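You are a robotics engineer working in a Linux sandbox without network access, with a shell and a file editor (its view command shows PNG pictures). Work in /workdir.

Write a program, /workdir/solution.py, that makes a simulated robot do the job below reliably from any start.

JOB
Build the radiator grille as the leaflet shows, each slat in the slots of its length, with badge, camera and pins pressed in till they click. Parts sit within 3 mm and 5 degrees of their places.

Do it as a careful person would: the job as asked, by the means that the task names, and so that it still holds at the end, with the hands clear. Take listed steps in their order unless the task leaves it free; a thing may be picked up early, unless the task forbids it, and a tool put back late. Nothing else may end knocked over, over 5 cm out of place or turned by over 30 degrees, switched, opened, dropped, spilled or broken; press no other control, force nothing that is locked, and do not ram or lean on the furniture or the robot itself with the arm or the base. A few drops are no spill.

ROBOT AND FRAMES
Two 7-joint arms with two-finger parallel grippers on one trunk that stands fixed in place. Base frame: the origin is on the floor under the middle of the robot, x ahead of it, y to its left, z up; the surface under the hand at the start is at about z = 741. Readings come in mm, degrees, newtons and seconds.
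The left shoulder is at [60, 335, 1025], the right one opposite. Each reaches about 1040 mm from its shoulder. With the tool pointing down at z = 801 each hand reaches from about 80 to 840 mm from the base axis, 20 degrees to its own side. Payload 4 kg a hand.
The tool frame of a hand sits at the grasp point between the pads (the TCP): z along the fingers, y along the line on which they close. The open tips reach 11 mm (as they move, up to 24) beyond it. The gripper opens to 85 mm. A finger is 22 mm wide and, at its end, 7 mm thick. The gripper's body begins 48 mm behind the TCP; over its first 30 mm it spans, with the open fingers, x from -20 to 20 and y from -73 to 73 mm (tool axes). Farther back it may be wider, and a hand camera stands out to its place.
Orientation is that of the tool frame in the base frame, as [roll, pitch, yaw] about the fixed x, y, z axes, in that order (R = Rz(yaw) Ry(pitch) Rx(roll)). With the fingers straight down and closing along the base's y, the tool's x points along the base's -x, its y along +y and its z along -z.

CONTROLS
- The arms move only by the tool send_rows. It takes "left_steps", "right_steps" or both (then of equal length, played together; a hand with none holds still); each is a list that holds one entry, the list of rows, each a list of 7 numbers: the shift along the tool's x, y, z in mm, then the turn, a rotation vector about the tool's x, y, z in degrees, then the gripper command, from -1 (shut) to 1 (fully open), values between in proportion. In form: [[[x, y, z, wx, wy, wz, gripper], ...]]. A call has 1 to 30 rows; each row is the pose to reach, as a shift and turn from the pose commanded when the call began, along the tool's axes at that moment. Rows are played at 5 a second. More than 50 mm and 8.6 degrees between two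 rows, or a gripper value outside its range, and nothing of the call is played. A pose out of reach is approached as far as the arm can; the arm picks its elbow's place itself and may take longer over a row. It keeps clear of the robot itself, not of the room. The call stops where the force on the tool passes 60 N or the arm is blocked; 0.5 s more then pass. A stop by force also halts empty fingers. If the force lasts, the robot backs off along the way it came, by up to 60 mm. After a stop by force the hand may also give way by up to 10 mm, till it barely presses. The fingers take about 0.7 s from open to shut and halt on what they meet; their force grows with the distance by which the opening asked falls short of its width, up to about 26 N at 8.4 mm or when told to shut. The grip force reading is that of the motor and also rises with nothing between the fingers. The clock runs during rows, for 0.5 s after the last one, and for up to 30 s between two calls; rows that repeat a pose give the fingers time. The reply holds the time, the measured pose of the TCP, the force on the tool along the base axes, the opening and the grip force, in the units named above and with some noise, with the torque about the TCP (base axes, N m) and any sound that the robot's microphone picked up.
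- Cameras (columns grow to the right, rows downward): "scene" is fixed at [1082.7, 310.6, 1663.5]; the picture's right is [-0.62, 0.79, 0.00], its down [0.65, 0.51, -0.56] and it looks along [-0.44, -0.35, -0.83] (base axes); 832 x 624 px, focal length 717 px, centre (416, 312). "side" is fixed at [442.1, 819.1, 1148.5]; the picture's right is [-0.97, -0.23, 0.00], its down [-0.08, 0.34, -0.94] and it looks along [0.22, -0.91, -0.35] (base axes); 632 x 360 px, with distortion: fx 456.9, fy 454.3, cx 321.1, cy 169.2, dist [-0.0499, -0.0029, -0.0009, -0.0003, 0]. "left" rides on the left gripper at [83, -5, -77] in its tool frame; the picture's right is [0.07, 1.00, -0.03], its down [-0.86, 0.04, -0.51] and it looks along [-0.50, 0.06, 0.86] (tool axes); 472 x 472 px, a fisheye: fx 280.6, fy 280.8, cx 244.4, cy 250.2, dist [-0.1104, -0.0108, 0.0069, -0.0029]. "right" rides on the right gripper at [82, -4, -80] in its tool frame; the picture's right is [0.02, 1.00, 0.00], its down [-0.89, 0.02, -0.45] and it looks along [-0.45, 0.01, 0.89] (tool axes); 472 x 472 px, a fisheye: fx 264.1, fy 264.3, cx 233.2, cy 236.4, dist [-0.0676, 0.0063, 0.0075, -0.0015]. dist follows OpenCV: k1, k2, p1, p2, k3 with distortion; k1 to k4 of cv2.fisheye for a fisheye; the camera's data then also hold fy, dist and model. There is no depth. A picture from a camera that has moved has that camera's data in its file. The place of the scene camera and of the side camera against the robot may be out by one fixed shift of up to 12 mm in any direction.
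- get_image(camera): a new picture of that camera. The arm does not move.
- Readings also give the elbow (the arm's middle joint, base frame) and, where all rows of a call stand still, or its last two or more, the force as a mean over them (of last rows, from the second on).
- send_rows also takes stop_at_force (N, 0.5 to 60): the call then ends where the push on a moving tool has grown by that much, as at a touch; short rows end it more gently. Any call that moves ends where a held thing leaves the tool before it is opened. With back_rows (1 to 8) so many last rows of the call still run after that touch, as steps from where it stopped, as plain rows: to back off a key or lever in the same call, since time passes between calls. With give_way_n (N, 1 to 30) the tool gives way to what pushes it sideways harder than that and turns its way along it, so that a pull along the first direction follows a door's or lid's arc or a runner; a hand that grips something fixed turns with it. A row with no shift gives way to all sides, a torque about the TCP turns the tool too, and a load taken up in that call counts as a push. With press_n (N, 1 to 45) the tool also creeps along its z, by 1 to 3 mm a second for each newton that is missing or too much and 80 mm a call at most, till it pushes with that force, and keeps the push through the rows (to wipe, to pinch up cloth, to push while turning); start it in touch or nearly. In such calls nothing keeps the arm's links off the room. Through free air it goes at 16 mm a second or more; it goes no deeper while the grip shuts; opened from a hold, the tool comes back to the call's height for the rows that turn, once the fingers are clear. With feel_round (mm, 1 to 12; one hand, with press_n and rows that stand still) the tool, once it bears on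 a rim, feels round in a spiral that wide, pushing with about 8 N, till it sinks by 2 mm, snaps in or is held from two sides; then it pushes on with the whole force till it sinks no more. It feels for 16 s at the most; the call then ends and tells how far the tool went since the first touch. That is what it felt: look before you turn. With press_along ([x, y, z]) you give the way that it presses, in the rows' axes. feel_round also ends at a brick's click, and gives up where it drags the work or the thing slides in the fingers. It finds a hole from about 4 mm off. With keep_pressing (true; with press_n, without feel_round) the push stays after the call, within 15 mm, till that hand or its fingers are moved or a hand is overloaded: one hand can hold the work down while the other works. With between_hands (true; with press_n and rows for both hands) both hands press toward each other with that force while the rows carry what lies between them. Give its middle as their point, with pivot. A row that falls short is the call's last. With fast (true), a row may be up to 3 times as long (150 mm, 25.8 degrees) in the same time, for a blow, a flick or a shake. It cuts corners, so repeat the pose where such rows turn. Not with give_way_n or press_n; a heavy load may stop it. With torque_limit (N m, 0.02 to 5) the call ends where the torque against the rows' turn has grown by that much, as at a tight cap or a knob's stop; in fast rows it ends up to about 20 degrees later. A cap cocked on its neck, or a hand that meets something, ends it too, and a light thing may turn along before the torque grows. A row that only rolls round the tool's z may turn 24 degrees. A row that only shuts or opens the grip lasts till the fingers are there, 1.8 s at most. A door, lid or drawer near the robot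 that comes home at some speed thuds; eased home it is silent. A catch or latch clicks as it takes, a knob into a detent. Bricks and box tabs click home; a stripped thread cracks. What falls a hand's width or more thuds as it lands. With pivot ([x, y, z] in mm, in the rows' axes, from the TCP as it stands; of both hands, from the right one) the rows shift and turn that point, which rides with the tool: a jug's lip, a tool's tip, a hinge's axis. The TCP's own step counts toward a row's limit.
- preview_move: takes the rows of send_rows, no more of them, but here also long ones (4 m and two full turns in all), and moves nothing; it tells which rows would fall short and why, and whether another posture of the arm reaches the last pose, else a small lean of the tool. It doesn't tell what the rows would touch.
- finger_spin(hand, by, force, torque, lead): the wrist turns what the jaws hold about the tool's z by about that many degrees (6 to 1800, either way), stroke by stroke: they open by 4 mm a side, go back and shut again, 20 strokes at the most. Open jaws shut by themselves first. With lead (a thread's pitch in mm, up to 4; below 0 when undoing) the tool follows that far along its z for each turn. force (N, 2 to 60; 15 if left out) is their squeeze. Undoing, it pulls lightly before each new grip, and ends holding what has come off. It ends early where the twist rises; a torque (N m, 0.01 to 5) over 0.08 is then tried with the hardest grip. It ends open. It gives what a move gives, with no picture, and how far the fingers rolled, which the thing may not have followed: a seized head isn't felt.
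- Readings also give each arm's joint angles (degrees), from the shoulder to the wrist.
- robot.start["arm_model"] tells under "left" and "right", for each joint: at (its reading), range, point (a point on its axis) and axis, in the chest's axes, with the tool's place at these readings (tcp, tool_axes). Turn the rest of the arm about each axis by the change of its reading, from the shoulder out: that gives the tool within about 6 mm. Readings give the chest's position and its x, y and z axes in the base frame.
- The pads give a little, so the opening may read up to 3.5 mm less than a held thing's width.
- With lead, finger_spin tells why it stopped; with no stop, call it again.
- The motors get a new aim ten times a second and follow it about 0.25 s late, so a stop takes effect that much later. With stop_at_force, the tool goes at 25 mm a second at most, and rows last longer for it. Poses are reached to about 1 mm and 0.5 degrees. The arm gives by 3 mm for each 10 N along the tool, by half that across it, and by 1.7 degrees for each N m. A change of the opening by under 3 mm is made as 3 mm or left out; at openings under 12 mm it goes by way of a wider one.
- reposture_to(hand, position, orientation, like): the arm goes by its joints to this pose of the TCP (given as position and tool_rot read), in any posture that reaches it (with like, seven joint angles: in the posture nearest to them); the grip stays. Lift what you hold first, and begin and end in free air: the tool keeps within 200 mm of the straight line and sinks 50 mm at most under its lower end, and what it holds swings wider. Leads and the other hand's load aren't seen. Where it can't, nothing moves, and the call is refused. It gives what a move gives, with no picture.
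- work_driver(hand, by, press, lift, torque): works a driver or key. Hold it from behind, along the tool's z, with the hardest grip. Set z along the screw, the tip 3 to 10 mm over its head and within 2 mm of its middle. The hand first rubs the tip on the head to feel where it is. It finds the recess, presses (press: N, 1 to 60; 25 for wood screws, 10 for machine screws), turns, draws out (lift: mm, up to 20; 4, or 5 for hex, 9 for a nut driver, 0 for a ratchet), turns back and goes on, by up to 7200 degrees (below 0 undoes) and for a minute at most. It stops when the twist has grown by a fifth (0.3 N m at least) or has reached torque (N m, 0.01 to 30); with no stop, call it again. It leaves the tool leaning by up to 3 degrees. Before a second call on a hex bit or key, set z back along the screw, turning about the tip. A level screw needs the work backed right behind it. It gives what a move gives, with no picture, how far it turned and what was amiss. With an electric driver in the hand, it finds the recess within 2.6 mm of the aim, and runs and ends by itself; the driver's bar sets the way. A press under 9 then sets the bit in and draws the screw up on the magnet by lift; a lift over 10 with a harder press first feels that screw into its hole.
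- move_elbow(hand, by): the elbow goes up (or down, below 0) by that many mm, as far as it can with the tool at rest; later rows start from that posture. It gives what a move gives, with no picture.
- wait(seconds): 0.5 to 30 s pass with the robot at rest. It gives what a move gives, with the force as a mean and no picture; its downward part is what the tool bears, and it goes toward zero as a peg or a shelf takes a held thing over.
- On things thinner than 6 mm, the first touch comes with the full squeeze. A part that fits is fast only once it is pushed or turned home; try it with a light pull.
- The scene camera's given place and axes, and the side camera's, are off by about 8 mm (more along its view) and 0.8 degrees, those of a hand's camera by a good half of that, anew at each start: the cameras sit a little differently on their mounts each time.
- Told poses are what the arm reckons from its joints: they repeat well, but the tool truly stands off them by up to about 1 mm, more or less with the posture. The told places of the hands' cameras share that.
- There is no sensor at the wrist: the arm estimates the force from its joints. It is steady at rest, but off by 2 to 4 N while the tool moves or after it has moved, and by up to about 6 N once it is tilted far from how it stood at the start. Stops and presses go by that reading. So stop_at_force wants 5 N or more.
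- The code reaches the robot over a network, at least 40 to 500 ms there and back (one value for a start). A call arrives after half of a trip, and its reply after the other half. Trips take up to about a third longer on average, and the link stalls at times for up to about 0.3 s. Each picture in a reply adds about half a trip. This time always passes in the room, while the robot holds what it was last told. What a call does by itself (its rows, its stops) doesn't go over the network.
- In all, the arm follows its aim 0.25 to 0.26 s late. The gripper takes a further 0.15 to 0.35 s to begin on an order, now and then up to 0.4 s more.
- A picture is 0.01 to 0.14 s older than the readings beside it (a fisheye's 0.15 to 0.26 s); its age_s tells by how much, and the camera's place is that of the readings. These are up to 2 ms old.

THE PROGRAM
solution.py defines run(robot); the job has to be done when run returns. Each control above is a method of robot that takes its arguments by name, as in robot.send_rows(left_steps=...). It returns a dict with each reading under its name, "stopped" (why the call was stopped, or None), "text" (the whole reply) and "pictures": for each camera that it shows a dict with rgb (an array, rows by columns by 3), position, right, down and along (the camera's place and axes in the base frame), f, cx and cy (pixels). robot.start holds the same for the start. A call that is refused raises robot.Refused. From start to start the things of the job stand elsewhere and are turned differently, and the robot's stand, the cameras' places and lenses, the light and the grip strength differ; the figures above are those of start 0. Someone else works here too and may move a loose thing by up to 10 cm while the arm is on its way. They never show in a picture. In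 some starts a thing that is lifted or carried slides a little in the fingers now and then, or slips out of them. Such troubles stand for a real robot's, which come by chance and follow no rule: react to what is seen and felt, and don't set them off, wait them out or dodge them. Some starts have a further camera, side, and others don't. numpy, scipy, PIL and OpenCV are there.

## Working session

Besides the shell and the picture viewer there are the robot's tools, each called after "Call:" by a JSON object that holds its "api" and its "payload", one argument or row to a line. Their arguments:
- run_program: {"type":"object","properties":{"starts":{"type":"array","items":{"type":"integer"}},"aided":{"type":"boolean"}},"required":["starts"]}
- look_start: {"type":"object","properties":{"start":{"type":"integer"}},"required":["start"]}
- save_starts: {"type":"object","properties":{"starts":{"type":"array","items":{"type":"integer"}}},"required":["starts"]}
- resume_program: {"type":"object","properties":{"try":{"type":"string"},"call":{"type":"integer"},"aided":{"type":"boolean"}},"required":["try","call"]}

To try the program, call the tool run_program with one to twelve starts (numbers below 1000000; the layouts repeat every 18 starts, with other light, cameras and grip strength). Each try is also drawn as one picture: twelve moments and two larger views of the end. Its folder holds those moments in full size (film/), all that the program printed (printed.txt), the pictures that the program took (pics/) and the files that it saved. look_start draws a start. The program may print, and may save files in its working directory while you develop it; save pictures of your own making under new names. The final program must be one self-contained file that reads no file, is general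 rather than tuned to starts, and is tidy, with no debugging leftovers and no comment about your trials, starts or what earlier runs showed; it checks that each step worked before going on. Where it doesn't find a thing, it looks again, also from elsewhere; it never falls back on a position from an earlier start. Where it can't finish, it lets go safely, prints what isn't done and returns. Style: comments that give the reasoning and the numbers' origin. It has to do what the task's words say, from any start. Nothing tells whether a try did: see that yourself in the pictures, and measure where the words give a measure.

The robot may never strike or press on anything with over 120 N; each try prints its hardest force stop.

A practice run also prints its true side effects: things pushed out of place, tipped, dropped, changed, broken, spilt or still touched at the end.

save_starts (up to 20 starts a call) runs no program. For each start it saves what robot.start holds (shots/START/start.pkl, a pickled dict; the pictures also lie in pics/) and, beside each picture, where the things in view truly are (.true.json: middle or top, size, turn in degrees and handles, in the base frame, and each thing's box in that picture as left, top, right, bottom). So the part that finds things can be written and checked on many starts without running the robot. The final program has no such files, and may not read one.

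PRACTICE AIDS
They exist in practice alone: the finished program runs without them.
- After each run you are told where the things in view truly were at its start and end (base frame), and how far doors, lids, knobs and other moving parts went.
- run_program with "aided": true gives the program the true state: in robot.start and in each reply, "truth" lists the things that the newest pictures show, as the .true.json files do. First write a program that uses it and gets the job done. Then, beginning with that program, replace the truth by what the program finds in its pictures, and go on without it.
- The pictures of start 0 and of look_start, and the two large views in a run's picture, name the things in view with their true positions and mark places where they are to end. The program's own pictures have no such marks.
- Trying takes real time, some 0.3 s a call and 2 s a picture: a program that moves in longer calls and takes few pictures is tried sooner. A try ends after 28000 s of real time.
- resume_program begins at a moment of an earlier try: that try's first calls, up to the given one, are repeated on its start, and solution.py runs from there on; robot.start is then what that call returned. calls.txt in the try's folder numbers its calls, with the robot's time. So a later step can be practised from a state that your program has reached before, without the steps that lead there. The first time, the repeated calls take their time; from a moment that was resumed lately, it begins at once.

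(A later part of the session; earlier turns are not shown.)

```bash
cd /workdir && cat src/60_scene.py | grep -v "^\s*note("
```

```text
# ----------------------------------------------------------------------------------------------
# What is where
# ----------------------------------------------------------------------------------------------

TABLE = 741.0                            # its nominal height, from which the calibration sets out
TABLE_AREA = (330, 1020, -780, 660)      # what the two hands can look at
FARTHEST = 890.0                         # no hand can take a part up beyond this x


class Scene:
    """What is known of the table, and the ways to find out more."""

    def __init__(self, hands, seats):
        self.hands, self.seats = hands, seats
        self.things = []           # loose parts, except the surround
        self.racks = []            # their poses
        self.surround = None       # its pose while it is loose
        self.mishap = None         # where the part now wanted was lost
        self.scans = 0             # searches for the part now wanted
        self.shifts = itertools.cycle((0, 45, -45))      # each search looks from elsewhere
        self.table = self.base = self.scale = self.chart = None

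    def sweep(self, hand, shift, turned=False):
        """Pictures of the hand's half of the table, and turned ones to calibrate its camera by."""
        middle, side = (250 if hand.side > 0 else -330) + shift, hand.side
        # From 270 mm up, spots some 200 mm apart show every place in more than one picture.
        spots = [(x, middle + side * y, 1010, 0, 22 if x > 600 else 15) for x, y in
                 ((480, 215), (750, 215), (620, 110), (750, 0), (740, -215), (620, -110),
                  (480, -215), (480, 0))]
        if turned:                 # an error of the mount shows as the hand turns over one spot
            spots += [(x, middle + side * 50 + y, *rest) for x, y, *rest in (
                (580, 40, 950, 60, 0), (520, 20, 950, 120, 0), (640, 0, 930, 0, -10),
                (580, -40, 950, -60, 0), (520, -20, 950, -120, 0))]
        views = [hand.look_from(spot[:3], *spot[3:]) for spot in spots]
        hand.park()
        return views

    def survey(self):
        """Calibrates the cameras, and finds the table, the base, the racks and the parts."""
        shift = next(self.shifts)
        views = {hand: self.sweep(hand, shift, turned=True) for hand in self.hands}
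        self.table = np.mean([calibrate(hand, own, TABLE) for hand, own in views.items()])
        self.chart = Chart(sum(views.values(), []), self.table, TABLE_AREA, 2)
        rough = find_base(self.chart)
        if not rough or rough.score < 0.45:
            raise Failed("the grille's base isn't found")
        # The two arms reckon places up to 2 mm apart, so each measures the base for itself.
        scales = []
        for hand in self.hands:
            close = [hand.look_from(rough.pose([x, y * hand.side, 160]), rough.pose.yaw, lean)
                     for x, y, lean in ((-45, 130, 15), (10, 0, 15), (-90, 0, 20), (-45, -70, 25))]
            fit = Fit(close, BASE, rough.pose, rough.scale, (2, 2, 2, 0, 0, 1, 1), (3, 2, 1, 1))
            hand.park()
            if fit.score < 0.35:
                raise Failed(f"the {hand.name} hand doesn't make out the base from close by")
            hand.base = fit.pose
            scales.append(fit.scale)
        self.base, self.scale = rough.pose, np.mean(scales)
        self.racks = [find_rack(self.chart, parts, self.scale, self.base) for _, parts in RACKS]
        if not all(self.racks):
            raise Failed("a rack isn't found")
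        holes = [(kind, pose(np.multiply([0, y, RACK_FLOOR], self.scale)))
                 for pose, (_, parts) in zip(self.racks, RACKS) for kind, y in parts]
        self.things = [Thing(kind, Frame(spot, self.base.R), sure=True) for kind, spot in holes]
        self.take_stock(self.chart.views)

    def scan(self):
        """Looks over the whole table again."""
        shift = next(self.shifts)
        self.scans += 1
        for hand in self.hands:
            hand.park()
        self.take_stock([view for hand in self.hands for view in self.sweep(hand, shift)])

    def wanted(self):
        """The kinds that may be lying about."""
        kinds = [seat.kind for seat in self.seats if not seat.filled]
        if kinds[0] in ROUND:
            return kinds[:1]
        return [kind for kind in SHAPES if kind in kinds and kind not in ROUND]

    def on_stems(self):
        return [thing for thing in self.things if thing.on_stem]

    def outline(self, pose, outline):
        return pose(lifted(outline, 0) * self.scale)

    def known(self, chart):
        """Masks the base's lugs, the leaflet behind it, the surround and the parts in the racks."""
        known = np.any([chart.mask(self.outline(self.base, outline), 6)
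                        for outline in (*LUGS, box(0, 300, 190))], 0)
        if not self.scans:         # the deep shadow under its edge is searched only for a lost part
            known |= chart.mask(self.outline(self.base, BASE_OUTLINE), 14)
        if self.surround:
            known |= (chart.mask(self.outline(self.surround, SURROUND_OUTER), 6)
                      & ~chart.mask(self.outline(self.surround, SURROUND_INNER), -6))
        for pose, (outline, _) in zip(self.racks, RACKS):        # their screws and end faces
            known |= (chart.mask(self.outline(pose, outline), 4)
                      & ~chart.mask(self.outline(pose, outline * [3, 1]), -12))
        for thing in self.on_stems():
            known |= chart.mask(self.outline(thing.place, SHAPES[thing.kind].bodies[0].outline), 10)
        return known

    def chart_of(self, views, area, pitch):
        """A chart without the base and its parts, whose smear would hide what lies beside it."""
        # The base is roughly an ellipse whose axes' squares are as 1 to 7; 2 mm allow for blur.
        outward = unit((BASE_OUTLINE - [BAR_X, 0]) * [7, 1])
        outline = self.outline(self.base, BASE_OUTLINE + 2 * outward)
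        hider = Prism(outline[:, :2], self.table, self.table + 40 * self.scale)
        return Chart(views, self.table, area, pitch, hider)

    def take_stock(self, views):
        """Lists the loose parts anew; those that stand in their racks are kept."""
        waiting = [seat.kind for seat in self.seats if not seat.filled]
        if "surround" in waiting:
            fallen = waiting[0] == "surround" and self.mishap is not None
            whole = Chart(views, self.table, TABLE_AREA, 2)
            self.surround = find_surround(whole, self.scale, fallen)
        self.chart = self.chart_of(views, TABLE_AREA, 2)
        self.things = self.on_stems() + self.things_in(self.chart)

    def things_in(self, chart, near=None):
        """The loose things that a chart shows: all, or those near a spot."""
        blobs = [blob for blob in find_blobs(chart, self.known(chart)) if blob.middle[0] < FARTHEST
                 and (near is None or norm(blob.points - near[:2]).min() < 50)]
        return [thing for blob in blobs if self.wanted()
                for thing in identify(chart, self.scale, blob, self.wanted())]

    def choose(self, seat):
        """The part for a seat; failing that, what may yet turn out to be it; or None."""
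        goal = self.base(seat.gate * self.scale) if self.mishap is None else self.mishap

        def rank(thing):
            """Its distance, with penalties that put every likelier sort of thing before it."""
            distance = norm((thing.place.p - goal)[:2])
            if thing.kind == seat.kind:
                unlike = max(0, 0.75 - thing.likeness)
                return distance + 1000 * unlike + 100 * (thing.rest != UPRIGHT)
            near = self.mishap is not None and distance < 130
            standing = thing.kind and thing.rest == UPRIGHT
            if (near or self.scans > 1) and not (standing and thing.sure):
                return distance + (3000 if standing else 2000)
            return math.inf

        best = min(self.things, key=rank, default=None)
        return best if best and rank(best) < math.inf else None

    def forget(self, thing):
        self.things = [other for other in self.things if norm(other.place.p - thing.place.p) > 8]

    def inspect(self, hand, thing, yaw=0.0, lean=15.0):
        """Replaces what is known of a thing by what a close picture shows at its place."""
        self.forget(thing)
        spot = thing.place.p
        view = hand.look_at(spot, yaw, lean)
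        if thing.on_stem:
            fit = best_fit(Fit([view], SHAPES[thing.kind], thing.place.moved([x, y, 0]), self.scale,
                           (3, 3), (2.5, 1.5, 1)) for x in (-3, 0, 3) for y in (-3, 0, 3))
            seen = Thing(thing.kind, fit.pose, likeness=fit.score) if fit.score > 0.4 else None
        else:
            found = self.things_in(self.chart_of([view], around([spot], 130), 1), spot)
            seen = min(found, key=lambda other: norm(other.place.p - spot), default=None)
            if seen and self.wanted()[0] in ROUND:
                seen = self.trace_round(view, seen)
            elif seen and seen.kind and seen.rest == UPRIGHT:
                seen = self.trace_strip(view, seen)
        if not seen or not (seen.kind or seen.width > 8):      # no part is as thin as that
            raise Failed("it isn't where it was")
        seen.sure = True
        self.forget(seen)
        self.things.append(seen)
        return seen

    def trace_strip(self, view, thing):
        """A standing slat or bar by its edges. The bar's tabs differ, so both ways round count."""
        fits = [Fit([view], SHAPES[thing.kind], thing.place * Frame([0, 0, 0], turn(half)),
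                    self.scale, (3, 3, 0, 0, 0, 3)) for half in (0, 180)]
        facing_away = max(fits, key=lambda fit: fit.pose.R[0, 0])
        fit = best_fit(fits) if thing.kind == "centre bar" else facing_away
        thing.place, thing.awkward = fit.pose, fit.score < 0.55
        return thing

    def trace_round(self, view, thing):
        """A round part out of its rack. It takes a slanting view to tell which end is up."""
        hand, kind, spot = view.hand, self.wanted()[0], thing.place.p
        views = [view, hand.look_from(spot + [-20, 110 * hand.side, 180], 0, 20)]
        fits = [(Fit(views, SHAPES[kind], Frame(spot, turn(self.base.yaw + by)), self.scale,
                     (4, 4, 4, 0, 0, 15 if rest[0] else 0), (5, 3, 2, 1),
                     resting=stencil(kind, rest)[0]), rest)
                for rest in RESTS[kind] for by in range(0, 360, 30 if rest[0] else 360)]
        # A head looks alike from both sides, so the way that ends on the table is preferred.
        merits = [fit.score - abs(fit.pose.p[2] - self.table) / 50 for fit, _ in fits]
        fit, rest = fits[np.argmax(merits)]
        thing.awkward = True
        return Thing(kind, fit.pose, rest, fit.score) if fit.score > 0.45 else thing

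    def pose_of(self, hand, seat):
        return hand.base * Frame(seat.place * self.scale)

    def sight(self, hand, seat, yaw, lean):
        """A picture of an empty seat, and the seat's pose by the nearest part that bears it."""
        pose = self.pose_of(hand, seat)
        view = hand.look_at(pose.p + 5 * UP, yaw, lean)
        shape, guess = BASE, hand.base
        if seat.kind in ROUND:
            bearer = "surround" if seat.kind == "pin" else "centre bar"
            shape = SURROUND if seat.kind == "pin" else SHAPES[bearer].on_black()
            guess = next(self.pose_of(hand, other) for other in self.seats if other.kind == bearer)
        hiders = [(SHAPES[other.kind], self.pose_of(hand, other))
                  for other in self.seats if other.filled and other.kind in SHAPES
                  and (other.kind in ROUND) == (seat.kind in ROUND)]
        fit = Fit([view], shape, guess, self.scale, (1, 1, 0, 0, 0, 0.4), (2, 1, 1), hiders)
        return view, fit.pose * guess.inverse() * pose if fit.score > 0.25 else pose

    def shows_seated(self, views, seat):
        """Whether the part's bright edges lie where they belong."""
        pose = self.pose_of(views[0].hand, seat)
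        shape = SHAPES.get(seat.kind, SURROUND).on_black()
        fit = Fit(views, shape, pose, self.scale, (2, 2, 0, 0, 0, 2), (3, 2, 1.5))
        off = pose.inverse() * fit.pose
        return fit.score > 0.5 and norm(off.p) < 2 and abs(off.yaw) < 3

    def stray(self, before, after, kind):
        """What has come to lie on the base between two pictures, or None."""
        chart = Chart([], self.base.p[2] + 10, around([after.camera.p], 170), 1)
        lighter, darker = find_changes(before, after, chart)
        if kind in SLAT_LENGTHS:   # its chrome is plain to see on the base; no shadow is like it
            blobs = chart.blobs(lighter > 0.5, 4)
        else:
            blobs = chart.blobs(np.maximum(lighter, darker) > 0.22, 8 if kind in ROUND else 18)
        base = chart.mask(self.outline(self.base, BASE_OUTLINE), -3)
        blobs = [blob for blob in blobs if base[chart.cells(blob.points)].mean() > 0.4]
        blob = max(blobs, key=lambda blob: len(blob.points), default=None)
        return blob and unknown(blob, self.base.p[2], self.scale)

    def way_round(self, start, end):
        """The corners to go by so as to pass the base on the robot's side."""
        first, last = self.base.local([start, end]) / self.scale
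        # These corners lie about 40 mm off the base's edge.
        road = [(x, y * side, 0) for x, y in ((-70, 215), (-136, 105), (-159, 20))
                for side in (1, -1)]
        road = sorted((spot for spot in road if (spot[1] - first[1]) * (spot[1] - last[1]) <= 0),
                      key=lambda spot: abs(spot[1] - first[1]))
        way = []
        for spot in road:
            share = (spot[1] - first[1]) / (last[1] - first[1])
            if first[0] + (last[0] - first[0]) * share > spot[0]:
                way.append(self.base(np.multiply(spot, self.scale)))
                first = spot
        return way

    def way_out(self, points):
        """The least shift that brings the points 4 mm out from under the base's overhang."""
        ways = lifted(circle(1, step=3), 0)
        base = self.outline(self.base, BASE_OUTLINE)
        overlaps = (base @ ways.T).max(0) + 4 - (points @ ways.T).min(0)
        return max(overlaps.min(), 0) * ways[overlaps.argmin()]

    def has_room(self, pose):
        """Whether the hand stays clear of the leaflet, which leans back 30 degrees."""
        # The fingertips, the knuckles' two faces and the camera: x, half the width, z.
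        bulk = ((12, 30, 24), (25, 75, -48), (-25, 75, -48), (108, 25, -60))
        corners = [(x, y, z) for x, half, z in bulk for y in (-half, half)]
        x, y, z = self.base.at_height(self.table).local(pose(corners)).T
        return bool(np.all((x < 16 * self.scale + 5 + z / 2) | (np.abs(y) > 230)))

    def fixtures(self, chart):
        """Masks what stands fixed on the table: the base and the racks."""
        return np.any([chart.mask(self.outline(pose, outline), 1) for pose, outline in
                       zip([self.base] * 3 + self.racks,
                           [BASE_OUTLINE, *LUGS, *(outline for outline, _ in RACKS)])], 0)

    def handle(self, thing):
        """Where to take a thing so that the fingers best pass the fixtures, and its width there."""
        chart = Chart([], self.table, around([thing.place.p], 120), 1)
        fixtures, points = self.fixtures(chart), thing.place(thing.points * self.scale)
        finger = level_grid((-PAD_HALF, PAD_HALF + 1, 2, FINGER + 2), 0, 2).reshape(-1, 3)
        best = math.inf, thing.place, min(thing.width * self.scale, 50)
        for by, ahead in sorted(itertools.product(range(-90, 90, 10), range(-44, 45, 2)), key=norm):
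            frame = thing.place * Frame(turn(by) @ [ahead, 0, 0], turn(by))
            x, y, _ = frame.local(points).T
            if np.mean(np.abs(x) < PAD_HALF) < 6 / (np.ptp(x) + 1):    # the pads need 6 mm of it
                continue
            y = y[np.abs(x) < PAD_HALF + 2]
            spots = frame(np.vstack([finger + [0, y.max(), 0], [0, y.min(), 0] - finger]))
            overlap = fixtures[chart.cells(spots)].sum()
            if np.ptp(y) < 70 and overlap < best[0]:
                best = overlap, frame * Frame([0, (y.min() + y.max()) / 2, 0]), np.ptp(y) + 1
        return best[1:]

    def elbow_room(self, hand, but=None):
        """A map of how well each spot suits the hand: bare all round, and in easy reach."""
        chart = self.chart
        off_table = chart.broad(np.abs(chart.layer(8)[GREY]) > 0.4, 60)
        taken = cv2.dilate(np.uint8(off_table), disc(25 / chart.pitch)) > 0
        taken |= self.known(chart) | self.fixtures(chart)
        if self.surround:
            taken |= chart.mask(self.outline(self.surround, SURROUND_OUTER))
        for thing in set(self.things) - {but}:
            half = 25 if thing.kind in ROUND else 50
            taken |= chart.mask(self.outline(thing.place, box(-half, half, thing.width / 2 + 12)))
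        room = cv2.distanceTransform(np.uint8(~taken), cv2.DIST_L2, 5) * chart.pitch
        stretch = norm(chart.points[..., :2] - [500, 280 * hand.side])
        return np.where(stretch < 260, np.minimum(room, 90) - stretch / 10, -np.inf)

    def lies_free(self, hand, thing):
        """Whether no other spot would be much better."""
        merit = self.elbow_room(hand, thing)
        return merit[self.chart.cells(thing.place.p)] > merit.max() - 25

    def free_spot(self, hand):
        return self.chart.points.reshape(-1, 3)[self.elbow_room(hand).argmax()]
```

```bash
cd /workdir && cat src/50_chart.py | grep -v "^\s*note("
```

```text
# ----------------------------------------------------------------------------------------------
# The table from above
# ----------------------------------------------------------------------------------------------

class Blob:
    """A patch of a chart: its middle, the yaw of its long axis, and its sizes."""

    def __init__(self, points, pitch):
        self.points, self.pitch = points, pitch
        along = np.linalg.eigh(np.cov(points.T))[1][:, 1]
        self.yaw = wrap(math.degrees(math.atan2(along[1], along[0])), 180)
        axes = turn(self.yaw)[:2, :2]
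        low, high = (points @ axes).min(0), (points @ axes).max(0)
        self.middle = axes @ (low + high) / 2
        self.length, self.width = high - low + pitch


def around(points, margin):
    low, high = np.min(points, 0) - margin, np.max(points, 0) + margin
    return low[0], high[0], low[1], high[1]


class Chart:
    """Pictures merged into maps from straight above; each spot comes from the steepest views.

    A hider (a prism) is looked past where any view allows it, and is itself drawn as bare table.
    """

    def __init__(self, views, table, area, pitch, hider=None):
        self.views, self.table, self.pitch, self.hider = views, table, pitch, hider
        self.points, self.layers = level_grid(area, table, pitch), {}

    def layer(self, height):
        """The tones (0 to 1) at this height over the table; -1 where no picture shows the spot."""
        if height not in self.layers:
            points = self.points + height * UP
            total = np.zeros((5, *points.shape[:2]), np.float32)
            for view in self.views:
                eye = view.camera.p
                # Nothing is taken from farther than 47 degrees off the vertical.
                weight = np.clip(unit(eye - points)[..., 2] - 0.68, 0, 1) ** 4
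                near = weight > 0
                near[near] = view.sees(points[near])
                total[4, near] += 1e-20        # counts as seen, even if the hider is in the way
                if self.hider:
                    near[near] = np.isinf(self.hider.entry(eye, points[near]))
                if near.any():
                    uv = view.project(points[near])
                    tones = np.array([sample(tone, uv) for tone in view.tones(self.table)]) / 255
                    total[:4, near] += weight[near] * tones
                    total[4, near] += weight[near]
            means = total[:4] / np.maximum(total[4], 1e-30)
            self.layers[height] = np.where(total[4] > 0, means, -1)
        return self.layers[height]

    def cells(self, points):
        cells = np.rint((points[..., :2] - self.points[0, 0, :2]) / self.pitch).astype(int)
        return tuple(np.clip(cells[..., i], 0, self.points.shape[i] - 1) for i in (0, 1))

    def mask(self, outline, margin=0.0):
        """The cells inside an outline that is widened (or narrowed) by the margin."""
        corners = np.int32(16 * (outline[:, 1::-1] - self.points[0, 0, 1::-1]) / self.pitch)
        mask = cv2.fillPoly(np.zeros(self.points.shape[:2], np.uint8), [corners], 1, shift=4)
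        return (cv2.dilate if margin > 0 else cv2.erode)(mask, disc(abs(margin) / self.pitch)) > 0

    def broad(self, mask, width):
        """What is left of a mask without all that is narrower than the width."""
        mask = cv2.morphologyEx(mask.astype(np.uint8), cv2.MORPH_CLOSE, disc(3 / self.pitch))
        return cv2.morphologyEx(mask, cv2.MORPH_OPEN, disc(width / 2 / self.pitch)) > 0

    def blobs(self, mask, join=0.0):
        """Patches of at least half a pin's head in area, with gaps of up to join mm bridged."""
        joined = cv2.dilate(mask.astype(np.uint8), disc(join / 2 / self.pitch))
        count, labels = cv2.connectedComponents(joined)
        points, labels = self.points[mask][:, :2], labels[mask]
        return [Blob(points[labels == i], self.pitch) for i in range(1, count)
                if np.sum(labels == i) * self.pitch ** 2 > 60]


class Thing:
    """A loose part as last seen: place is a level frame under its middle; kind None if unknown."""

    def __init__(self, kind, place, rest=UPRIGHT, likeness=1.0, sure=False):
        self.kind, self.place, self.rest, self.likeness = kind, place, rest, likeness
        self.sure = sure           # seen from close by, or in its rack
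        self.awkward = not kind    # has to be moved to a free spot first
        self.points = stencil(kind, rest)[1] if kind else np.zeros((1, 3))    # its top, at scale 1

    @property
    def width(self):
        return np.ptp(self.points[:, 1]) + 1

    @property
    def on_stem(self):
        return self.kind in ROUND and self.rest == UPRIGHT and self.sure


@functools.cache
def stencil(kind, rest):
    """A resting part from above: its pose, its top's points, their tones, and a ring round it."""
    shape, axes = SHAPES[kind], turn(0, *rest)
    corners = np.vstack([body.corners for body in shape.bodies]) @ axes.T
    low, high = corners.min(0), corners.max(0)
    pose = Frame([*-(low + high)[:2] / 2, -low[2]], axes)
    grid = level_grid((-60, 61, -30, 31), 0, 1.5)
    eye, points = pose.local(1e5 * UP), pose.local(grid.reshape(-1, 3))
    entries = np.array([body.entry(eye, points) for body in shape.bodies])
    inside = np.isfinite(entries.min(0))
    top = np.column_stack([grid.reshape(-1, 3)[inside, :2], 1e5 * (1 - entries.min(0)[inside])])
    tones = np.array([body.tone for body in shape.bodies])[entries.argmin(0)[inside]]
    distance = cv2.distanceTransform(np.uint8(~inside).reshape(grid.shape[:2]), cv2.DIST_L2, 3)
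    return pose, top, tones, grid[(distance > 3.5) & (distance < 4.5)]


def match(chart, kind, rest, scale, spots, yaws, stride=1):
    """The part at that of the spots and yaws where its stencil is most like the chart."""
    _, top, tones, _ = stencil(kind, rest)
    top, tones = top[::stride] * scale, tones[::stride]
    heights, index = np.unique(np.rint(top[:, 2] / 4).astype(int) * 4, return_inverse=True)
    layers = np.maximum([chart.layer(height) for height in heights], 0)
    cells = (chart.cells(spots[:, None] + (top @ turn(yaw).T)[:, :2]) for yaw in yaws)
    likeness = np.array([layers[index, tones, rows, columns].mean(1) for rows, columns in cells])
    i, j = np.unravel_index(likeness.argmax(), likeness.shape)
    return Thing(kind, Frame([*spots[j], chart.table], turn(yaws[i])), rest, likeness[i, j])


def identify(coarse, scale, blob, kinds):
    """The parts, and their ways of resting, that explain a patch of a chart."""
    table, found = coarse.table, []
    chart = Chart(coarse.views, table, around(blob.points, 40), 0.75, coarse.hider)
    spots = blob.points[::max(1, len(blob.points) // 300)]
    slender = blob.width < min(30, blob.length / 2.2)
    for kind, rest in ((kind, rest) for kind in kinds for rest in RESTS[kind]):
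        top = stencil(kind, rest)[1]
        yaws = [blob.yaw + by for by in range(0, 360, 4) if abs(wrap(by, 180)) < 9 or not slender]
        rough = match(chart, kind, rest, scale, spots, yaws, 1 + len(top) // 150 * 2).place
        near = rough.p[:2] + level_grid((-3, 3.1, -3, 3.1), 0, 0.75).reshape(-1, 3)[:, :2]
        yaws = np.add.outer([rough.yaw, rough.yaw + 180], range(-3, 4)).ravel()
        found.append(match(chart, kind, rest, scale, near, yaws))
    # The best explains the most area. A standing slat is so narrow that blur spoils much of it,
    # while its smear looks somewhat like a lying one: so less likeness is asked of it.
    best = max(found, key=lambda thing: len(thing.points) * (
        thing.likeness - (0.4 if thing.kind in SLAT_LENGTHS and thing.rest == UPRIGHT else 0.65)))
    alike = [thing for thing in found if (thing.rest, thing.width) == (best.rest, best.width)]
    thing = max(alike, key=lambda thing: len(thing.points) * (thing.likeness - 0.4))
    _, top, _, ring = stencil(thing.kind, thing.rest)
    crowded = np.abs(chart.layer(8)[GREY][chart.cells(thing.place(ring * scale))]).mean() > 0.4
    if thing.likeness < 0.6 or crowded:
        return [unknown(blob, table, scale)]
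    # Seen aslant, a part smears by up to 12 mm. What lies farther out is a neighbour.
    local = thing.place.local(lifted(blob.points, table))
    rest = blob.points[(np.abs(local) > np.abs(top).max(0) * scale + 12).any(1)]
    if len(rest) * blob.pitch ** 2 < 250:
        return [thing]
    return [thing, *identify(coarse, scale, Blob(rest, blob.pitch), kinds)]


def unknown(blob, z, scale):
    thing = Thing(None, Frame([*blob.middle, z], turn(blob.yaw)), likeness=0)
    thing.points = thing.place.local(lifted(blob.points, z)) / scale
    return thing


def find_blobs(chart, known):
    """What is on the table, leaving out the floor, the leaflet and the known mask."""
    low, high = chart.layer(8)[GREY], chart.layer(24)[GREY]
    not_table = np.maximum(np.abs(low), np.abs(high)) > 0.4
    # The bar can smear to over 60 mm, but nowhere to 90.
    _, labels = cv2.connectedComponents(np.uint8(chart.broad(not_table, 60)))
    broad = np.isin(labels, labels[chart.broad(not_table, 90)]) & (labels > 0)
    broad = cv2.dilate(np.uint8(broad), disc(4 / chart.pitch)) > 0
    blobs = chart.blobs(((low > 0.5) | (high > 0.5)) & ~known & ~broad, 3)
    # What runs out of the pictures is seen only in part, or is tall and no part of the grille.
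    border = cv2.dilate(np.uint8(high < 0), disc(2), borderValue=1) > 0
    # Glare, knots and the fringes of known things are nowhere as plain as a part is.
    return [blob for blob in blobs
            if border[chart.cells(blob.points)].mean() < 0.05 and blob.length < 300
            and np.sum(low[chart.cells(blob.points)] > 0.85) * chart.pitch ** 2 > 40]


def find_changes(before, after, chart):
    """How much lighter and how much darker each cell has got, beyond what 2 mm of shift explain."""
    seen = before.sees(chart.points) & after.sees(chart.points)
    old, new = (np.log(sample(blur(view.grey, 0.8), view.project(chart.points)) + 15)
                for view in (before, after))
    new -= np.median((new - old)[seen])
    return seen * (new - cv2.dilate(old, disc(2))), seen * (cv2.erode(old, disc(2)) - new)


def find_base(chart):
    """The base is the big dark patch on which its outline and slots fit best."""
    dark = np.abs(chart.layer(24)[BLACK])      # a spot that no picture shows is to make no hole
    # Glare on it calls for a low threshold, the dark walls of a surround beside it for a high one.
    blobs = [blob for level in (0.2, 0.6) for blob in chart.blobs(chart.broad(dark > level, 60))]
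    fits = []
    for blob in blobs:
        scale = blob.length / np.ptp(BASE_OUTLINE[:, 1])
        if 0.8 < scale < 1.35:
            # The guess goes by the straight far edge, since loose parts may adjoin the near one.
            patch = Frame([*blob.middle, chart.table], turn(wrap(blob.yaw + 90, 180)))
            origin = [blob.width / 2 - BASE_OUTLINE[:, 0].max() * scale, 0, BASE_TOP * scale]
            fits.append(Fit(chart.views, BASE, patch * Frame(origin), scale,
                            (5, 5, 1, 0, 0, 3, 3), (8, 5, 3, 2, 1.5)))
    return best_fit(fits)


def find_pattern(chart, layer, edges, scale, yaws, where=True):
    """Slides and turns outlines over a layer, which is to be full inside them and empty outside."""
    half, peak = int((norm(edges[:, 0]).max() + 10) * scale / chart.pitch), (0, None)
    for yaw in yaws:
        kernel = np.zeros((2 * half + 1,) * 2, np.float32)
        for aside, sign in ((-3.5, 1), (7, -1)):
            cells = (edges[:, 0] + aside * edges[:, 3]) @ turn(yaw).T * scale / chart.pitch
            np.add.at(kernel, tuple(np.rint(cells[:, :2].T).astype(int) + half), sign / len(edges))
        score = cv2.filter2D(np.maximum(layer, 0), -1, kernel, borderType=cv2.BORDER_CONSTANT)
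        score *= where
        if score.max() > peak[0]:
            peak = score.max(), Frame(chart.points.reshape(-1, 3)[score.argmax()], turn(yaw))
    return peak[1] if peak[0] > 0.35 else None


def find_surround(chart, scale, fallen):
    """The surround's pose or None. Once it has fallen it may lie askew on the base."""
    edges = np.vstack([rim(SURROUND_OUTER, 0), rim(SURROUND_INNER[::-1], 0)])
    doubt, fits = (5, 5, 10, 3, 10, 3) if fallen else (5, 5, 0, 0, 0, 3), []
    for foot in (0, 20, 36) if fallen else (0,):       # on the table, the base, the slats
        pose = find_pattern(chart, chart.layer(foot + 12)[CHROME], edges, scale, range(-90, 90, 2))
        if pose:
            guess = pose.moved(foot * UP)
            fits.append(Fit(chart.views, SURROUND, guess, scale, doubt, (8, 6, 3, 2)))
    fit = best_fit(fits)
    return fit.pose if fit and fit.score > 0.35 else None


def find_rack(chart, rack, scale, base):
    """A rack's pose by the parts in it, or None. It is screwed down in line with the base."""
    heads = [SHAPES[kind].bodies[0] for kind, _ in rack]
    edges = np.vstack([rim(head.outline + [0, y], 0, spacing=9)
                       for head, (_, y) in zip(heads, rack)])
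    layer = chart.layer(round(heads[0].high * scale) + 4)
    dark = np.maximum(layer[BLACK], layer[BLUE])
    # Only the strips beside the base count: the leaflet's drawings of the parts look the same.
    x, y, _ = np.moveaxis(base.local(chart.points) / scale, -1, 0)
    beside = (np.abs(x - BAR_X) < 90) & (np.abs(y) > BASE_OUTLINE[:, 1].max() + 40)
    return find_pattern(chart, dark, edges, scale, (base.yaw, base.yaw + 180), beside)
```

Call:
{"api": "run_program", "payload": {
  "starts": [300,301,302,303,304,305,306,307,308]
}}

```text
start 300: the program ran to its end; ended at 952 s after 459 calls; force stops 0; side effects: none; picture: runs/039_start300/film.png
truly, at the start (base frame, mm): longest slat middle [632.0, -418.0, 754.0], turned 113.0 degrees; longest slat middle [575.0, 255.0, 754.0], turned -95.0 degrees; long slat middle [808.0, 342.0, 754.0], turned 124.0 degrees; long slat middle [482.0, -412.0, 754.0], turned -87.0 degrees; medium slat middle [619.0, -320.0, 754.0], turned -103.0 degrees; medium slat middle [610.0, -365.0, 754.0], turned -77.0 degrees; short slat middle [457.0, 222.0, 754.0], turned -65.0 degrees; short slat middle [596.0, 406.0, 754.0], turned -105.0 degrees; shortest slat middle [597.0, 146.0, 754.0], turned 102.0 degrees; shortest slat middle [627.0, -554.0, 754.0], turned 64.0 degrees; centre bar middle [529.0, 352.0, 751.0], turned -72.0 degrees; grille surround middle [492.0, -100.0, 747.0], turned -93.0 degrees; ring badge middle [708.0, 268.0, 757.0], turned -89.0 degrees; front camera middle [709.0, 208.0, 759.0], turned -89.0 degrees; push pin middle [719.0, -301.0, 762.0], turned -89.0 degrees; push pin middle [719.0, -336.0, 762.0], turned -89.0 degrees
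truly, at the end (base frame, mm): longest slat middle [692.0, -97.0, 770.0], turned 91.0 degrees; longest slat middle [690.0, -9.0, 770.0], turned -89.0 degrees; long slat middle [693.0, 18.0, 770.0], turned 91.0 degrees; long slat middle [696.0, -123.0, 770.0], turned -89.0 degrees; medium slat middle [697.0, 45.0, 770.0], turned -89.0 degrees; medium slat middle [700.0, -151.0, 770.0], turned -89.0 degrees; short slat middle [702.0, 72.0, 770.0], turned -89.0 degrees; short slat middle [706.0, -178.0, 770.0], turned -89.0 degrees; shortest slat middle [707.0, 99.0, 770.0], turned 91.0 degrees; shortest slat middle [713.0, -204.0, 770.0], turned 91.0 degrees; centre bar middle [687.0, -53.0, 767.0], turned -89.0 degrees; grille surround middle [687.0, -53.0, 773.0], turned -89.0 degrees; ring badge middle [703.0, -52.0, 777.0], turned -91.0 degrees; front camera middle [660.0, -53.0, 779.0], turned -89.0 degrees; push pin middle [749.0, -52.0, 776.0], turned -88.0 degrees; push pin middle [643.0, 33.0, 775.0], turned -88.0 degrees
The grille is built.

start 301: the program ran to its end; ended at 1033 s after 463 calls; force stops 0; side effects: none; picture: runs/039_start301/film.png
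truly, at the start (base frame, mm): longest slat middle [588.0, 164.0, 745.0], turned 83.0 degrees; longest slat middle [605.0, -318.0, 745.0], turned -71.0 degrees; long slat middle [578.0, 248.0, 745.0], turned -55.0 degrees; long slat middle [624.0, -421.0, 745.0], turned -89.0 degrees; medium slat middle [614.0, -278.0, 745.0], turned 97.0 degrees; medium slat middle [596.0, 332.0, 745.0], turned -82.0 degrees; short slat middle [573.0, -360.0, 745.0], turned -67.0 degrees; short slat middle [806.0, 315.0, 745.0], turned -92.0 degrees; shortest slat middle [678.0, 414.0, 745.0], turned -103.0 degrees; shortest slat middle [665.0, -483.0, 745.0], turned -91.0 degrees; centre bar middle [567.0, 428.0, 742.0], turned -80.0 degrees; grille surround middle [511.0, -59.0, 738.0], turned -99.0 degrees; ring badge middle [711.0, 293.0, 748.0], turned -87.0 degrees; front camera middle [714.0, 233.0, 750.0], turned -87.0 degrees; push pin middle [743.0, -275.0, 753.0], turned -87.0 degrees; push pin middle [745.0, -310.0, 753.0], turned -87.0 degrees
truly, at the end (base frame, mm): longest slat middle [704.0, 16.0, 761.0], turned 93.0 degrees; longest slat middle [708.0, -72.0, 761.0], turned -87.0 degrees; long slat middle [705.0, 43.0, 761.0], turned -87.0 degrees; long slat middle [714.0, -99.0, 761.0], turned -87.0 degrees; medium slat middle [720.0, -126.0, 761.0], turned 94.0 degrees; medium slat middle [708.0, 71.0, 761.0], turned -87.0 degrees; short slat middle [726.0, -152.0, 761.0], turned -87.0 degrees; short slat middle [712.0, 97.0, 761.0], turned -87.0 degrees; shortest slat middle [717.0, 124.0, 761.0], turned -87.0 degrees; shortest slat middle [734.0, -179.0, 761.0], turned -87.0 degrees; centre bar middle [702.0, -28.0, 758.0], turned -87.0 degrees; grille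 surround middle [703.0, -29.0, 764.0], turned -87.0 degrees; ring badge middle [718.0, -27.0, 767.0], turned -86.0 degrees; front camera middle [675.0, -30.0, 769.0], turned -87.0 degrees; push pin middle [764.0, -25.0, 766.0], turned -87.0 degrees; push pin middle [655.0, 56.0, 766.0], turned -86.0 degrees
The grille is built.

start 302: the program ran to its end; ended at 1302 s after 552 calls; force stops 1, the hardest at 60 N; side effects: none; picture: runs/039_start302/film.png
truly, at the start (base frame, mm): longest slat middle [613.0, 204.0, 746.0], turned -79.0 degrees; longest slat middle [557.0, -359.0, 746.0], turned -89.0 degrees; long slat middle [660.0, -280.0, 746.0], turned 75.0 degrees; long slat middle [584.0, -424.0, 746.0], turned -106.0 degrees; medium slat middle [795.0, 363.0, 746.0], turned -99.0 degrees; medium slat middle [584.0, 239.0, 746.0], turned -98.0 degrees; short slat middle [548.0, 300.0, 746.0], turned -82.0 degrees; short slat middle [713.0, 443.0, 746.0], turned -72.0 degrees; shortest slat middle [524.0, -308.0, 746.0], turned -73.0 degrees; shortest slat middle [792.0, -447.0, 746.0], turned 119.0 degrees; centre bar middle [570.0, 389.0, 744.0], turned -109.0 degrees; grille surround middle [518.0, -59.0, 740.0], turned -99.0 degrees; ring badge middle [718.0, 293.0, 750.0], turned -89.0 degrees; front camera middle [719.0, 228.0, 752.0], turned -89.0 degrees; push pin middle [729.0, -273.0, 756.0], turned -89.0 degrees; push pin middle [730.0, -311.0, 756.0], turned -89.0 degrees
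truly, at the end (base frame, mm): longest slat middle [700.0, 16.0, 764.0], turned -89.0 degrees; longest slat middle [702.0, -77.0, 764.0], turned -89.0 degrees; long slat middle [703.0, 45.0, 764.0], turned 91.0 degrees; long slat middle [706.0, -106.0, 764.0], turned -89.0 degrees; medium slat middle [711.0, -135.0, 764.0], turned -89.0 degrees; medium slat middle [707.0, 75.0, 764.0], turned -89.0 degrees; short slat middle [712.0, 104.0, 764.0], turned -89.0 degrees; short slat middle [718.0, -164.0, 764.0], turned -89.0 degrees; shortest slat middle [719.0, 133.0, 764.0], turned -89.0 degrees; shortest slat middle [725.0, -193.0, 764.0], turned 91.0 degrees; centre bar middle [697.0, -30.0, 761.0], turned -89.0 degrees; grille surround middle [698.0, -31.0, 767.0], turned -89.0 degrees; ring badge middle [714.0, -30.0, 771.0], turned -90.0 degrees; front camera middle [668.0, -31.0, 773.0], turned -89.0 degrees; push pin middle [764.0, -29.0, 770.0], turned -89.0 degrees; push pin middle [650.0, 62.0, 770.0], turned -89.0 degrees
long slat: it slipped out of the fingers.
The grille is built.

start 303: the program ran to its end; ended at 1094 s after 512 calls; force stops 0; side effects: none; picture: runs/039_start303/film.png
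truly, at the start (base frame, mm): longest slat middle [593.0, -439.0, 757.0], turned -104.0 degrees; longest slat middle [534.0, -314.0, 757.0], turned -108.0 degrees; long slat middle [575.0, 199.0, 757.0], turned 87.0 degrees; long slat middle [589.0, 317.0, 757.0], turned 111.0 degrees; medium slat middle [800.0, 358.0, 757.0], turned 77.0 degrees; medium slat middle [578.0, 264.0, 757.0], turned 100.0 degrees; short slat middle [736.0, 447.0, 757.0], turned -61.0 degrees; short slat middle [613.0, -273.0, 757.0], turned -69.0 degrees; shortest slat middle [691.0, -473.0, 757.0], turned -61.0 degrees; shortest slat middle [651.0, -218.0, 757.0], turned -107.0 degrees; centre bar middle [536.0, 356.0, 754.0], turned -81.0 degrees; grille surround middle [509.0, -43.0, 750.0], turned -85.0 degrees; ring badge middle [699.0, 302.0, 760.0], turned -87.0 degrees; front camera middle [702.0, 237.0, 763.0], turned -87.0 degrees; push pin middle [724.0, -264.0, 766.0], turned -87.0 degrees; push pin middle [726.0, -301.0, 766.0], turned -87.0 degrees
truly, at the end (base frame, mm): longest slat middle [692.0, -69.0, 774.0], turned -87.0 degrees; longest slat middle [688.0, 25.0, 774.0], turned -87.0 degrees; long slat middle [690.0, 54.0, 774.0], turned 93.0 degrees; long slat middle [697.0, -97.0, 774.0], turned 93.0 degrees; medium slat middle [703.0, -126.0, 774.0], turned 93.0 degrees; medium slat middle [694.0, 83.0, 774.0], turned 93.0 degrees; short slat middle [698.0, 112.0, 774.0], turned -87.0 degrees; short slat middle [710.0, -155.0, 774.0], turned -87.0 degrees; shortest slat middle [718.0, -183.0, 774.0], turned -87.0 degrees; shortest slat middle [703.0, 141.0, 774.0], turned -87.0 degrees; centre bar middle [686.0, -22.0, 771.0], turned -87.0 degrees;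 grille surround middle [686.0, -22.0, 778.0], turned -87.0 degrees; ring badge middle [703.0, -21.0, 781.0], turned -87.0 degrees; front camera middle [657.0, -23.0, 783.0], turned -87.0 degrees; push pin middle [753.0, -19.0, 780.0], turned -87.0 degrees; push pin middle [637.0, 69.0, 780.0], turned -87.0 degrees
longest slat: from close by the part looks different; trying again.
The grille is built.

start 304: the program ran to its end; ended at 1156 s after 489 calls; force stops 0; side effects: none; picture: runs/039_start304/film.png
truly, at the start (base frame, mm): longest slat middle [546.0, -406.0, 759.0], turned 78.0 degrees; longest slat middle [623.0, 161.0, 759.0], turned 65.0 degrees; long slat middle [643.0, 97.0, 759.0], turned 97.0 degrees; long slat middle [568.0, -357.0, 759.0], turned -76.0 degrees; medium slat middle [547.0, 240.0, 759.0], turned 78.0 degrees; medium slat middle [813.0, 240.0, 759.0], turned 58.0 degrees; short slat middle [689.0, -623.0, 759.0], turned 83.0 degrees; short slat middle [750.0, 310.0, 759.0], turned -108.0 degrees; shortest slat middle [421.0, -413.0, 759.0], turned -111.0 degrees; shortest slat middle [448.0, -495.0, 759.0], turned -111.0 degrees; centre bar middle [547.0, 293.0, 757.0], turned -90.0 degrees; grille surround middle [505.0, -90.0, 753.0], turned -88.0 degrees; ring badge middle [746.0, 183.0, 763.0], turned -96.0 degrees; front camera middle [739.0, 123.0, 765.0], turned -96.0 degrees; push pin middle [684.0, -383.0, 768.0], turned -96.0 degrees; push pin middle [680.0, -418.0, 768.0], turned -96.0 degrees
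truly, at the end (base frame, mm): longest slat middle [683.0, -177.0, 775.0], turned 84.0 degrees; longest slat middle [693.0, -90.0, 775.0], turned 84.0 degrees; long slat middle [700.0, -64.0, 775.0], turned 84.0 degrees; long slat middle [683.0, -205.0, 775.0], turned -96.0 degrees; medium slat middle [706.0, -37.0, 775.0], turned 84.0 degrees; medium slat middle [685.0, -232.0, 775.0], turned 84.0 degrees; short slat middle [687.0, -259.0, 775.0], turned 84.0 degrees; short slat middle [714.0, -11.0, 775.0], turned -96.0 degrees; shortest slat middle [723.0, 15.0, 775.0], turned -96.0 degrees; shortest slat middle [690.0, -286.0, 775.0], turned -96.0 degrees; centre bar middle [684.0, -133.0, 773.0], turned -96.0 degrees; grille surround middle [685.0, -133.0, 779.0], turned -96.0 degrees; ring badge middle [700.0, -134.0, 782.0], turned -97.0 degrees; front camera middle [657.0, -130.0, 784.0], turned -96.0 degrees; push pin middle [746.0, -140.0, 781.0], turned -96.0 degrees; push pin middle [652.0, -42.0, 781.0], turned -96.0 degrees
long slat: it doesn't go into its seat; trying again.
The grille is built.

start 305: the program ran to its end; ended at 1167 s after 524 calls; force stops 0; side effects: none; picture: runs/039_start305/film.png
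truly, at the start (base frame, mm): longest slat middle [808.0, 235.0, 760.0], turned -76.0 degrees; longest slat middle [473.0, -371.0, 760.0], turned -100.0 degrees; long slat middle [512.0, 213.0, 760.0], turned -84.0 degrees; long slat middle [561.0, 133.0, 760.0], turned -90.0 degrees; medium slat middle [741.0, -476.0, 760.0], turned -82.0 degrees; medium slat middle [570.0, -494.0, 760.0], turned -130.0 degrees; short slat middle [625.0, 186.0, 760.0], turned -83.0 degrees; short slat middle [559.0, -348.0, 760.0], turned -77.0 degrees; shortest slat middle [735.0, 336.0, 760.0], turned -94.0 degrees; shortest slat middle [590.0, -371.0, 760.0], turned -85.0 degrees; centre bar middle [509.0, 339.0, 757.0], turned -119.0 degrees; grille surround middle [522.0, -84.0, 753.0], turned -94.0 degrees; ring badge middle [709.0, 231.0, 764.0], turned -94.0 degrees; front camera middle [705.0, 171.0, 766.0], turned -94.0 degrees; push pin middle [673.0, -336.0, 769.0], turned -94.0 degrees; push pin middle [671.0, -371.0, 769.0], turned -94.0 degrees
truly, at the end (base frame, mm): longest slat middle [663.0, -132.0, 776.0], turned -94.0 degrees; longest slat middle [669.0, -43.0, 776.0], turned -94.0 degrees; long slat middle [665.0, -159.0, 776.0], turned -94.0 degrees; long slat middle [674.0, -17.0, 776.0], turned -94.0 degrees; medium slat middle [668.0, -187.0, 776.0], turned -94.0 degrees; medium slat middle [680.0, 10.0, 776.0], turned -94.0 degrees; short slat middle [687.0, 38.0, 776.0], turned -93.0 degrees; short slat middle [671.0, -215.0, 776.0], turned -94.0 degrees; shortest slat middle [695.0, 65.0, 776.0], turned -94.0 degrees; shortest slat middle [676.0, -242.0, 776.0], turned -94.0 degrees; centre bar middle [662.0, -87.0, 774.0], turned -94.0 degrees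; grille surround middle [662.0, -87.0, 780.0], turned -94.0 degrees; ring badge middle [678.0, -88.0, 783.0], turned -95.0 degrees; front camera middle [635.0, -85.0, 785.0], turned -94.0 degrees; push pin middle [725.0, -91.0, 782.0], turned -94.0 degrees; push pin middle [625.0, 4.0, 783.0], turned -93.0 degrees
The grille is built.

start 306: the program ran to its end; ended at 1064 s after 478 calls; force stops 0; side effects: none; picture: runs/039_start306/film.png
truly, at the start (base frame, mm): longest slat middle [782.0, 264.0, 753.0], turned -96.0 degrees; longest slat middle [634.0, 164.0, 753.0], turned -84.0 degrees; long slat middle [706.0, -600.0, 753.0], turned -119.0 degrees; long slat middle [508.0, 107.0, 753.0], turned -101.0 degrees; medium slat middle [592.0, -390.0, 753.0], turned 70.0 degrees; medium slat middle [475.0, -497.0, 753.0], turned 77.0 degrees; short slat middle [568.0, -466.0, 753.0], turned 70.0 degrees; short slat middle [723.0, 351.0, 753.0], turned 75.0 degrees; shortest slat middle [646.0, 104.0, 753.0], turned 70.0 degrees; shortest slat middle [429.0, -393.0, 753.0], turned 97.0 degrees; centre bar middle [632.0, 267.0, 751.0], turned -94.0 degrees; grille surround middle [501.0, -119.0, 747.0], turned -90.0 degrees; ring badge middle [737.0, 178.0, 756.0], turned -96.0 degrees; front camera middle [731.0, 123.0, 758.0], turned -96.0 degrees; push pin middle [680.0, -391.0, 761.0], turned -96.0 degrees; push pin middle [677.0, -423.0, 761.0], turned -96.0 degrees
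truly, at the end (base frame, mm): longest slat middle [678.0, -178.0, 768.0], turned -96.0 degrees; longest slat middle [687.0, -97.0, 768.0], turned -96.0 degrees; long slat middle [679.0, -202.0, 768.0], turned -96.0 degrees; long slat middle [692.0, -72.0, 768.0], turned -96.0 degrees; medium slat middle [699.0, -47.0, 768.0], turned 84.0 degrees; medium slat middle [681.0, -228.0, 768.0], turned 84.0 degrees; short slat middle [683.0, -253.0, 768.0], turned 84.0 degrees; short slat middle [706.0, -23.0, 768.0], turned 84.0 degrees; shortest slat middle [714.0, 2.0, 768.0], turned 84.0 degrees; shortest slat middle [686.0, -279.0, 768.0], turned 84.0 degrees; centre bar middle [679.0, -136.0, 765.0], turned -96.0 degrees; grille surround middle [680.0, -137.0, 771.0], turned -96.0 degrees; ring badge middle [694.0, -138.0, 774.0], turned -95.0 degrees; front camera middle [654.0, -134.0, 776.0], turned -97.0 degrees; push pin middle [737.0, -142.0, 773.0], turned -95.0 degrees; push pin middle [648.0, -52.0, 773.0], turned -96.0 degrees
The grille is built.

start 307: the program ran to its end; ended at 1030 s after 501 calls; force stops 0; side effects: none; picture: runs/039_start307/film.png
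truly, at the start (base frame, mm): longest slat middle [467.0, 258.0, 759.0], turned 73.0 degrees; longest slat middle [499.0, 344.0, 759.0], turned 111.0 degrees; long slat middle [799.0, 353.0, 759.0], turned 142.0 degrees; long slat middle [614.0, 249.0, 759.0], turned 115.0 degrees; medium slat middle [629.0, -245.0, 759.0], turned 95.0 degrees; medium slat middle [515.0, -278.0, 759.0], turned 77.0 degrees; short slat middle [631.0, -286.0, 759.0], turned 82.0 degrees; short slat middle [665.0, -454.0, 759.0], turned 70.0 degrees; shortest slat middle [537.0, -370.0, 759.0], turned -80.0 degrees; shortest slat middle [593.0, 465.0, 759.0], turned -119.0 degrees; centre bar middle [514.0, 411.0, 757.0], turned -97.0 degrees; grille surround middle [527.0, -11.0, 753.0], turned -95.0 degrees; ring badge middle [688.0, 333.0, 763.0], turned -85.0 degrees; front camera middle [694.0, 272.0, 765.0], turned -85.0 degrees; push pin middle [738.0, -234.0, 768.0], turned -85.0 degrees; push pin middle [741.0, -269.0, 768.0], turned -85.0 degrees
truly, at the end (base frame, mm): longest slat middle [690.0, 55.0, 776.0], turned 95.0 degrees; longest slat middle [698.0, -34.0, 776.0], turned 95.0 degrees; long slat middle [703.0, -60.0, 776.0], turned 95.0 degrees; long slat middle [691.0, 83.0, 776.0], turned 95.0 degrees; medium slat middle [693.0, 110.0, 776.0], turned 95.0 degrees; medium slat middle [710.0, -87.0, 776.0], turned 95.0 degrees; short slat middle [695.0, 138.0, 776.0], turned 95.0 degrees; short slat middle [717.0, -114.0, 776.0], turned 95.0 degrees; shortest slat middle [727.0, -140.0, 776.0], turned -85.0 degrees; shortest slat middle [699.0, 165.0, 776.0], turned -85.0 degrees; centre bar middle [689.0, 11.0, 773.0], turned -85.0 degrees; grille surround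 middle [690.0, 10.0, 779.0], turned -85.0 degrees; ring badge middle [705.0, 12.0, 782.0], turned -85.0 degrees; front camera middle [662.0, 8.0, 784.0], turned -86.0 degrees; push pin middle [752.0, 16.0, 781.0], turned -85.0 degrees; push pin middle [640.0, 95.0, 781.0], turned -85.0 degrees
centre bar: from close by the part looks different; trying again.
The grille is built.

start 308: the program ran to its end; ended at 1014 s after 510 calls; force stops 0; side effects: none; picture: runs/039_start308/film.png
truly, at the start (base frame, mm): longest slat middle [608.0, 323.0, 761.0], turned -65.0 degrees; longest slat middle [685.0, -258.0, 761.0], turned -94.0 degrees; long slat middle [599.0, 243.0, 761.0], turned -83.0 degrees; long slat middle [497.0, -356.0, 761.0], turned -71.0 degrees; medium slat middle [523.0, -449.0, 761.0], turned 111.0 degrees; medium slat middle [653.0, -334.0, 761.0], turned 72.0 degrees; short slat middle [648.0, 388.0, 761.0], turned 62.0 degrees; short slat middle [578.0, 206.0, 761.0], turned 89.0 degrees; shortest slat middle [456.0, 181.0, 761.0], turned 103.0 degrees; shortest slat middle [818.0, -484.0, 761.0], turned 115.0 degrees; centre bar middle [513.0, 346.0, 758.0], turned -98.0 degrees; grille surround middle [524.0, -40.0, 755.0], turned -99.0 degrees; ring badge middle [713.0, 261.0, 764.0], turned -89.0 degrees; front camera middle [714.0, 205.0, 766.0], turned -89.0 degrees; push pin middle [722.0, -311.0, 769.0], turned -89.0 degrees; push pin middle [722.0, -343.0, 769.0], turned -89.0 degrees
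truly, at the end (base frame, mm): longest slat middle [696.0, -99.0, 776.0], turned -89.0 degrees; longest slat middle [695.0, -18.0, 776.0], turned -89.0 degrees; long slat middle [698.0, 7.0, 776.0], turned -89.0 degrees; long slat middle [699.0, -124.0, 776.0], turned -89.0 degrees; medium slat middle [704.0, -150.0, 776.0], turned 91.0 degrees; medium slat middle [701.0, 33.0, 776.0], turned 91.0 degrees; short slat middle [709.0, -174.0, 776.0], turned 91.0 degrees; short slat middle [706.0, 58.0, 776.0], turned 91.0 degrees; shortest slat middle [711.0, 84.0, 776.0], turned 91.0 degrees; shortest slat middle [716.0, -200.0, 776.0], turned 91.0 degrees; centre bar middle [692.0, -58.0, 773.0], turned -89.0 degrees; grille surround middle [692.0, -59.0, 779.0], turned -89.0 degrees; ring badge middle [707.0, -58.0, 782.0], turned -89.0 degrees; front camera middle [666.0, -59.0, 784.0], turned -88.0 degrees; push pin middle [750.0, -58.0, 781.0], turned -89.0 degrees; push pin middle [651.0, 22.0, 781.0], turned -88.0 degrees
surround: it slipped out of the fingers; trying again.
The grille is built.
```

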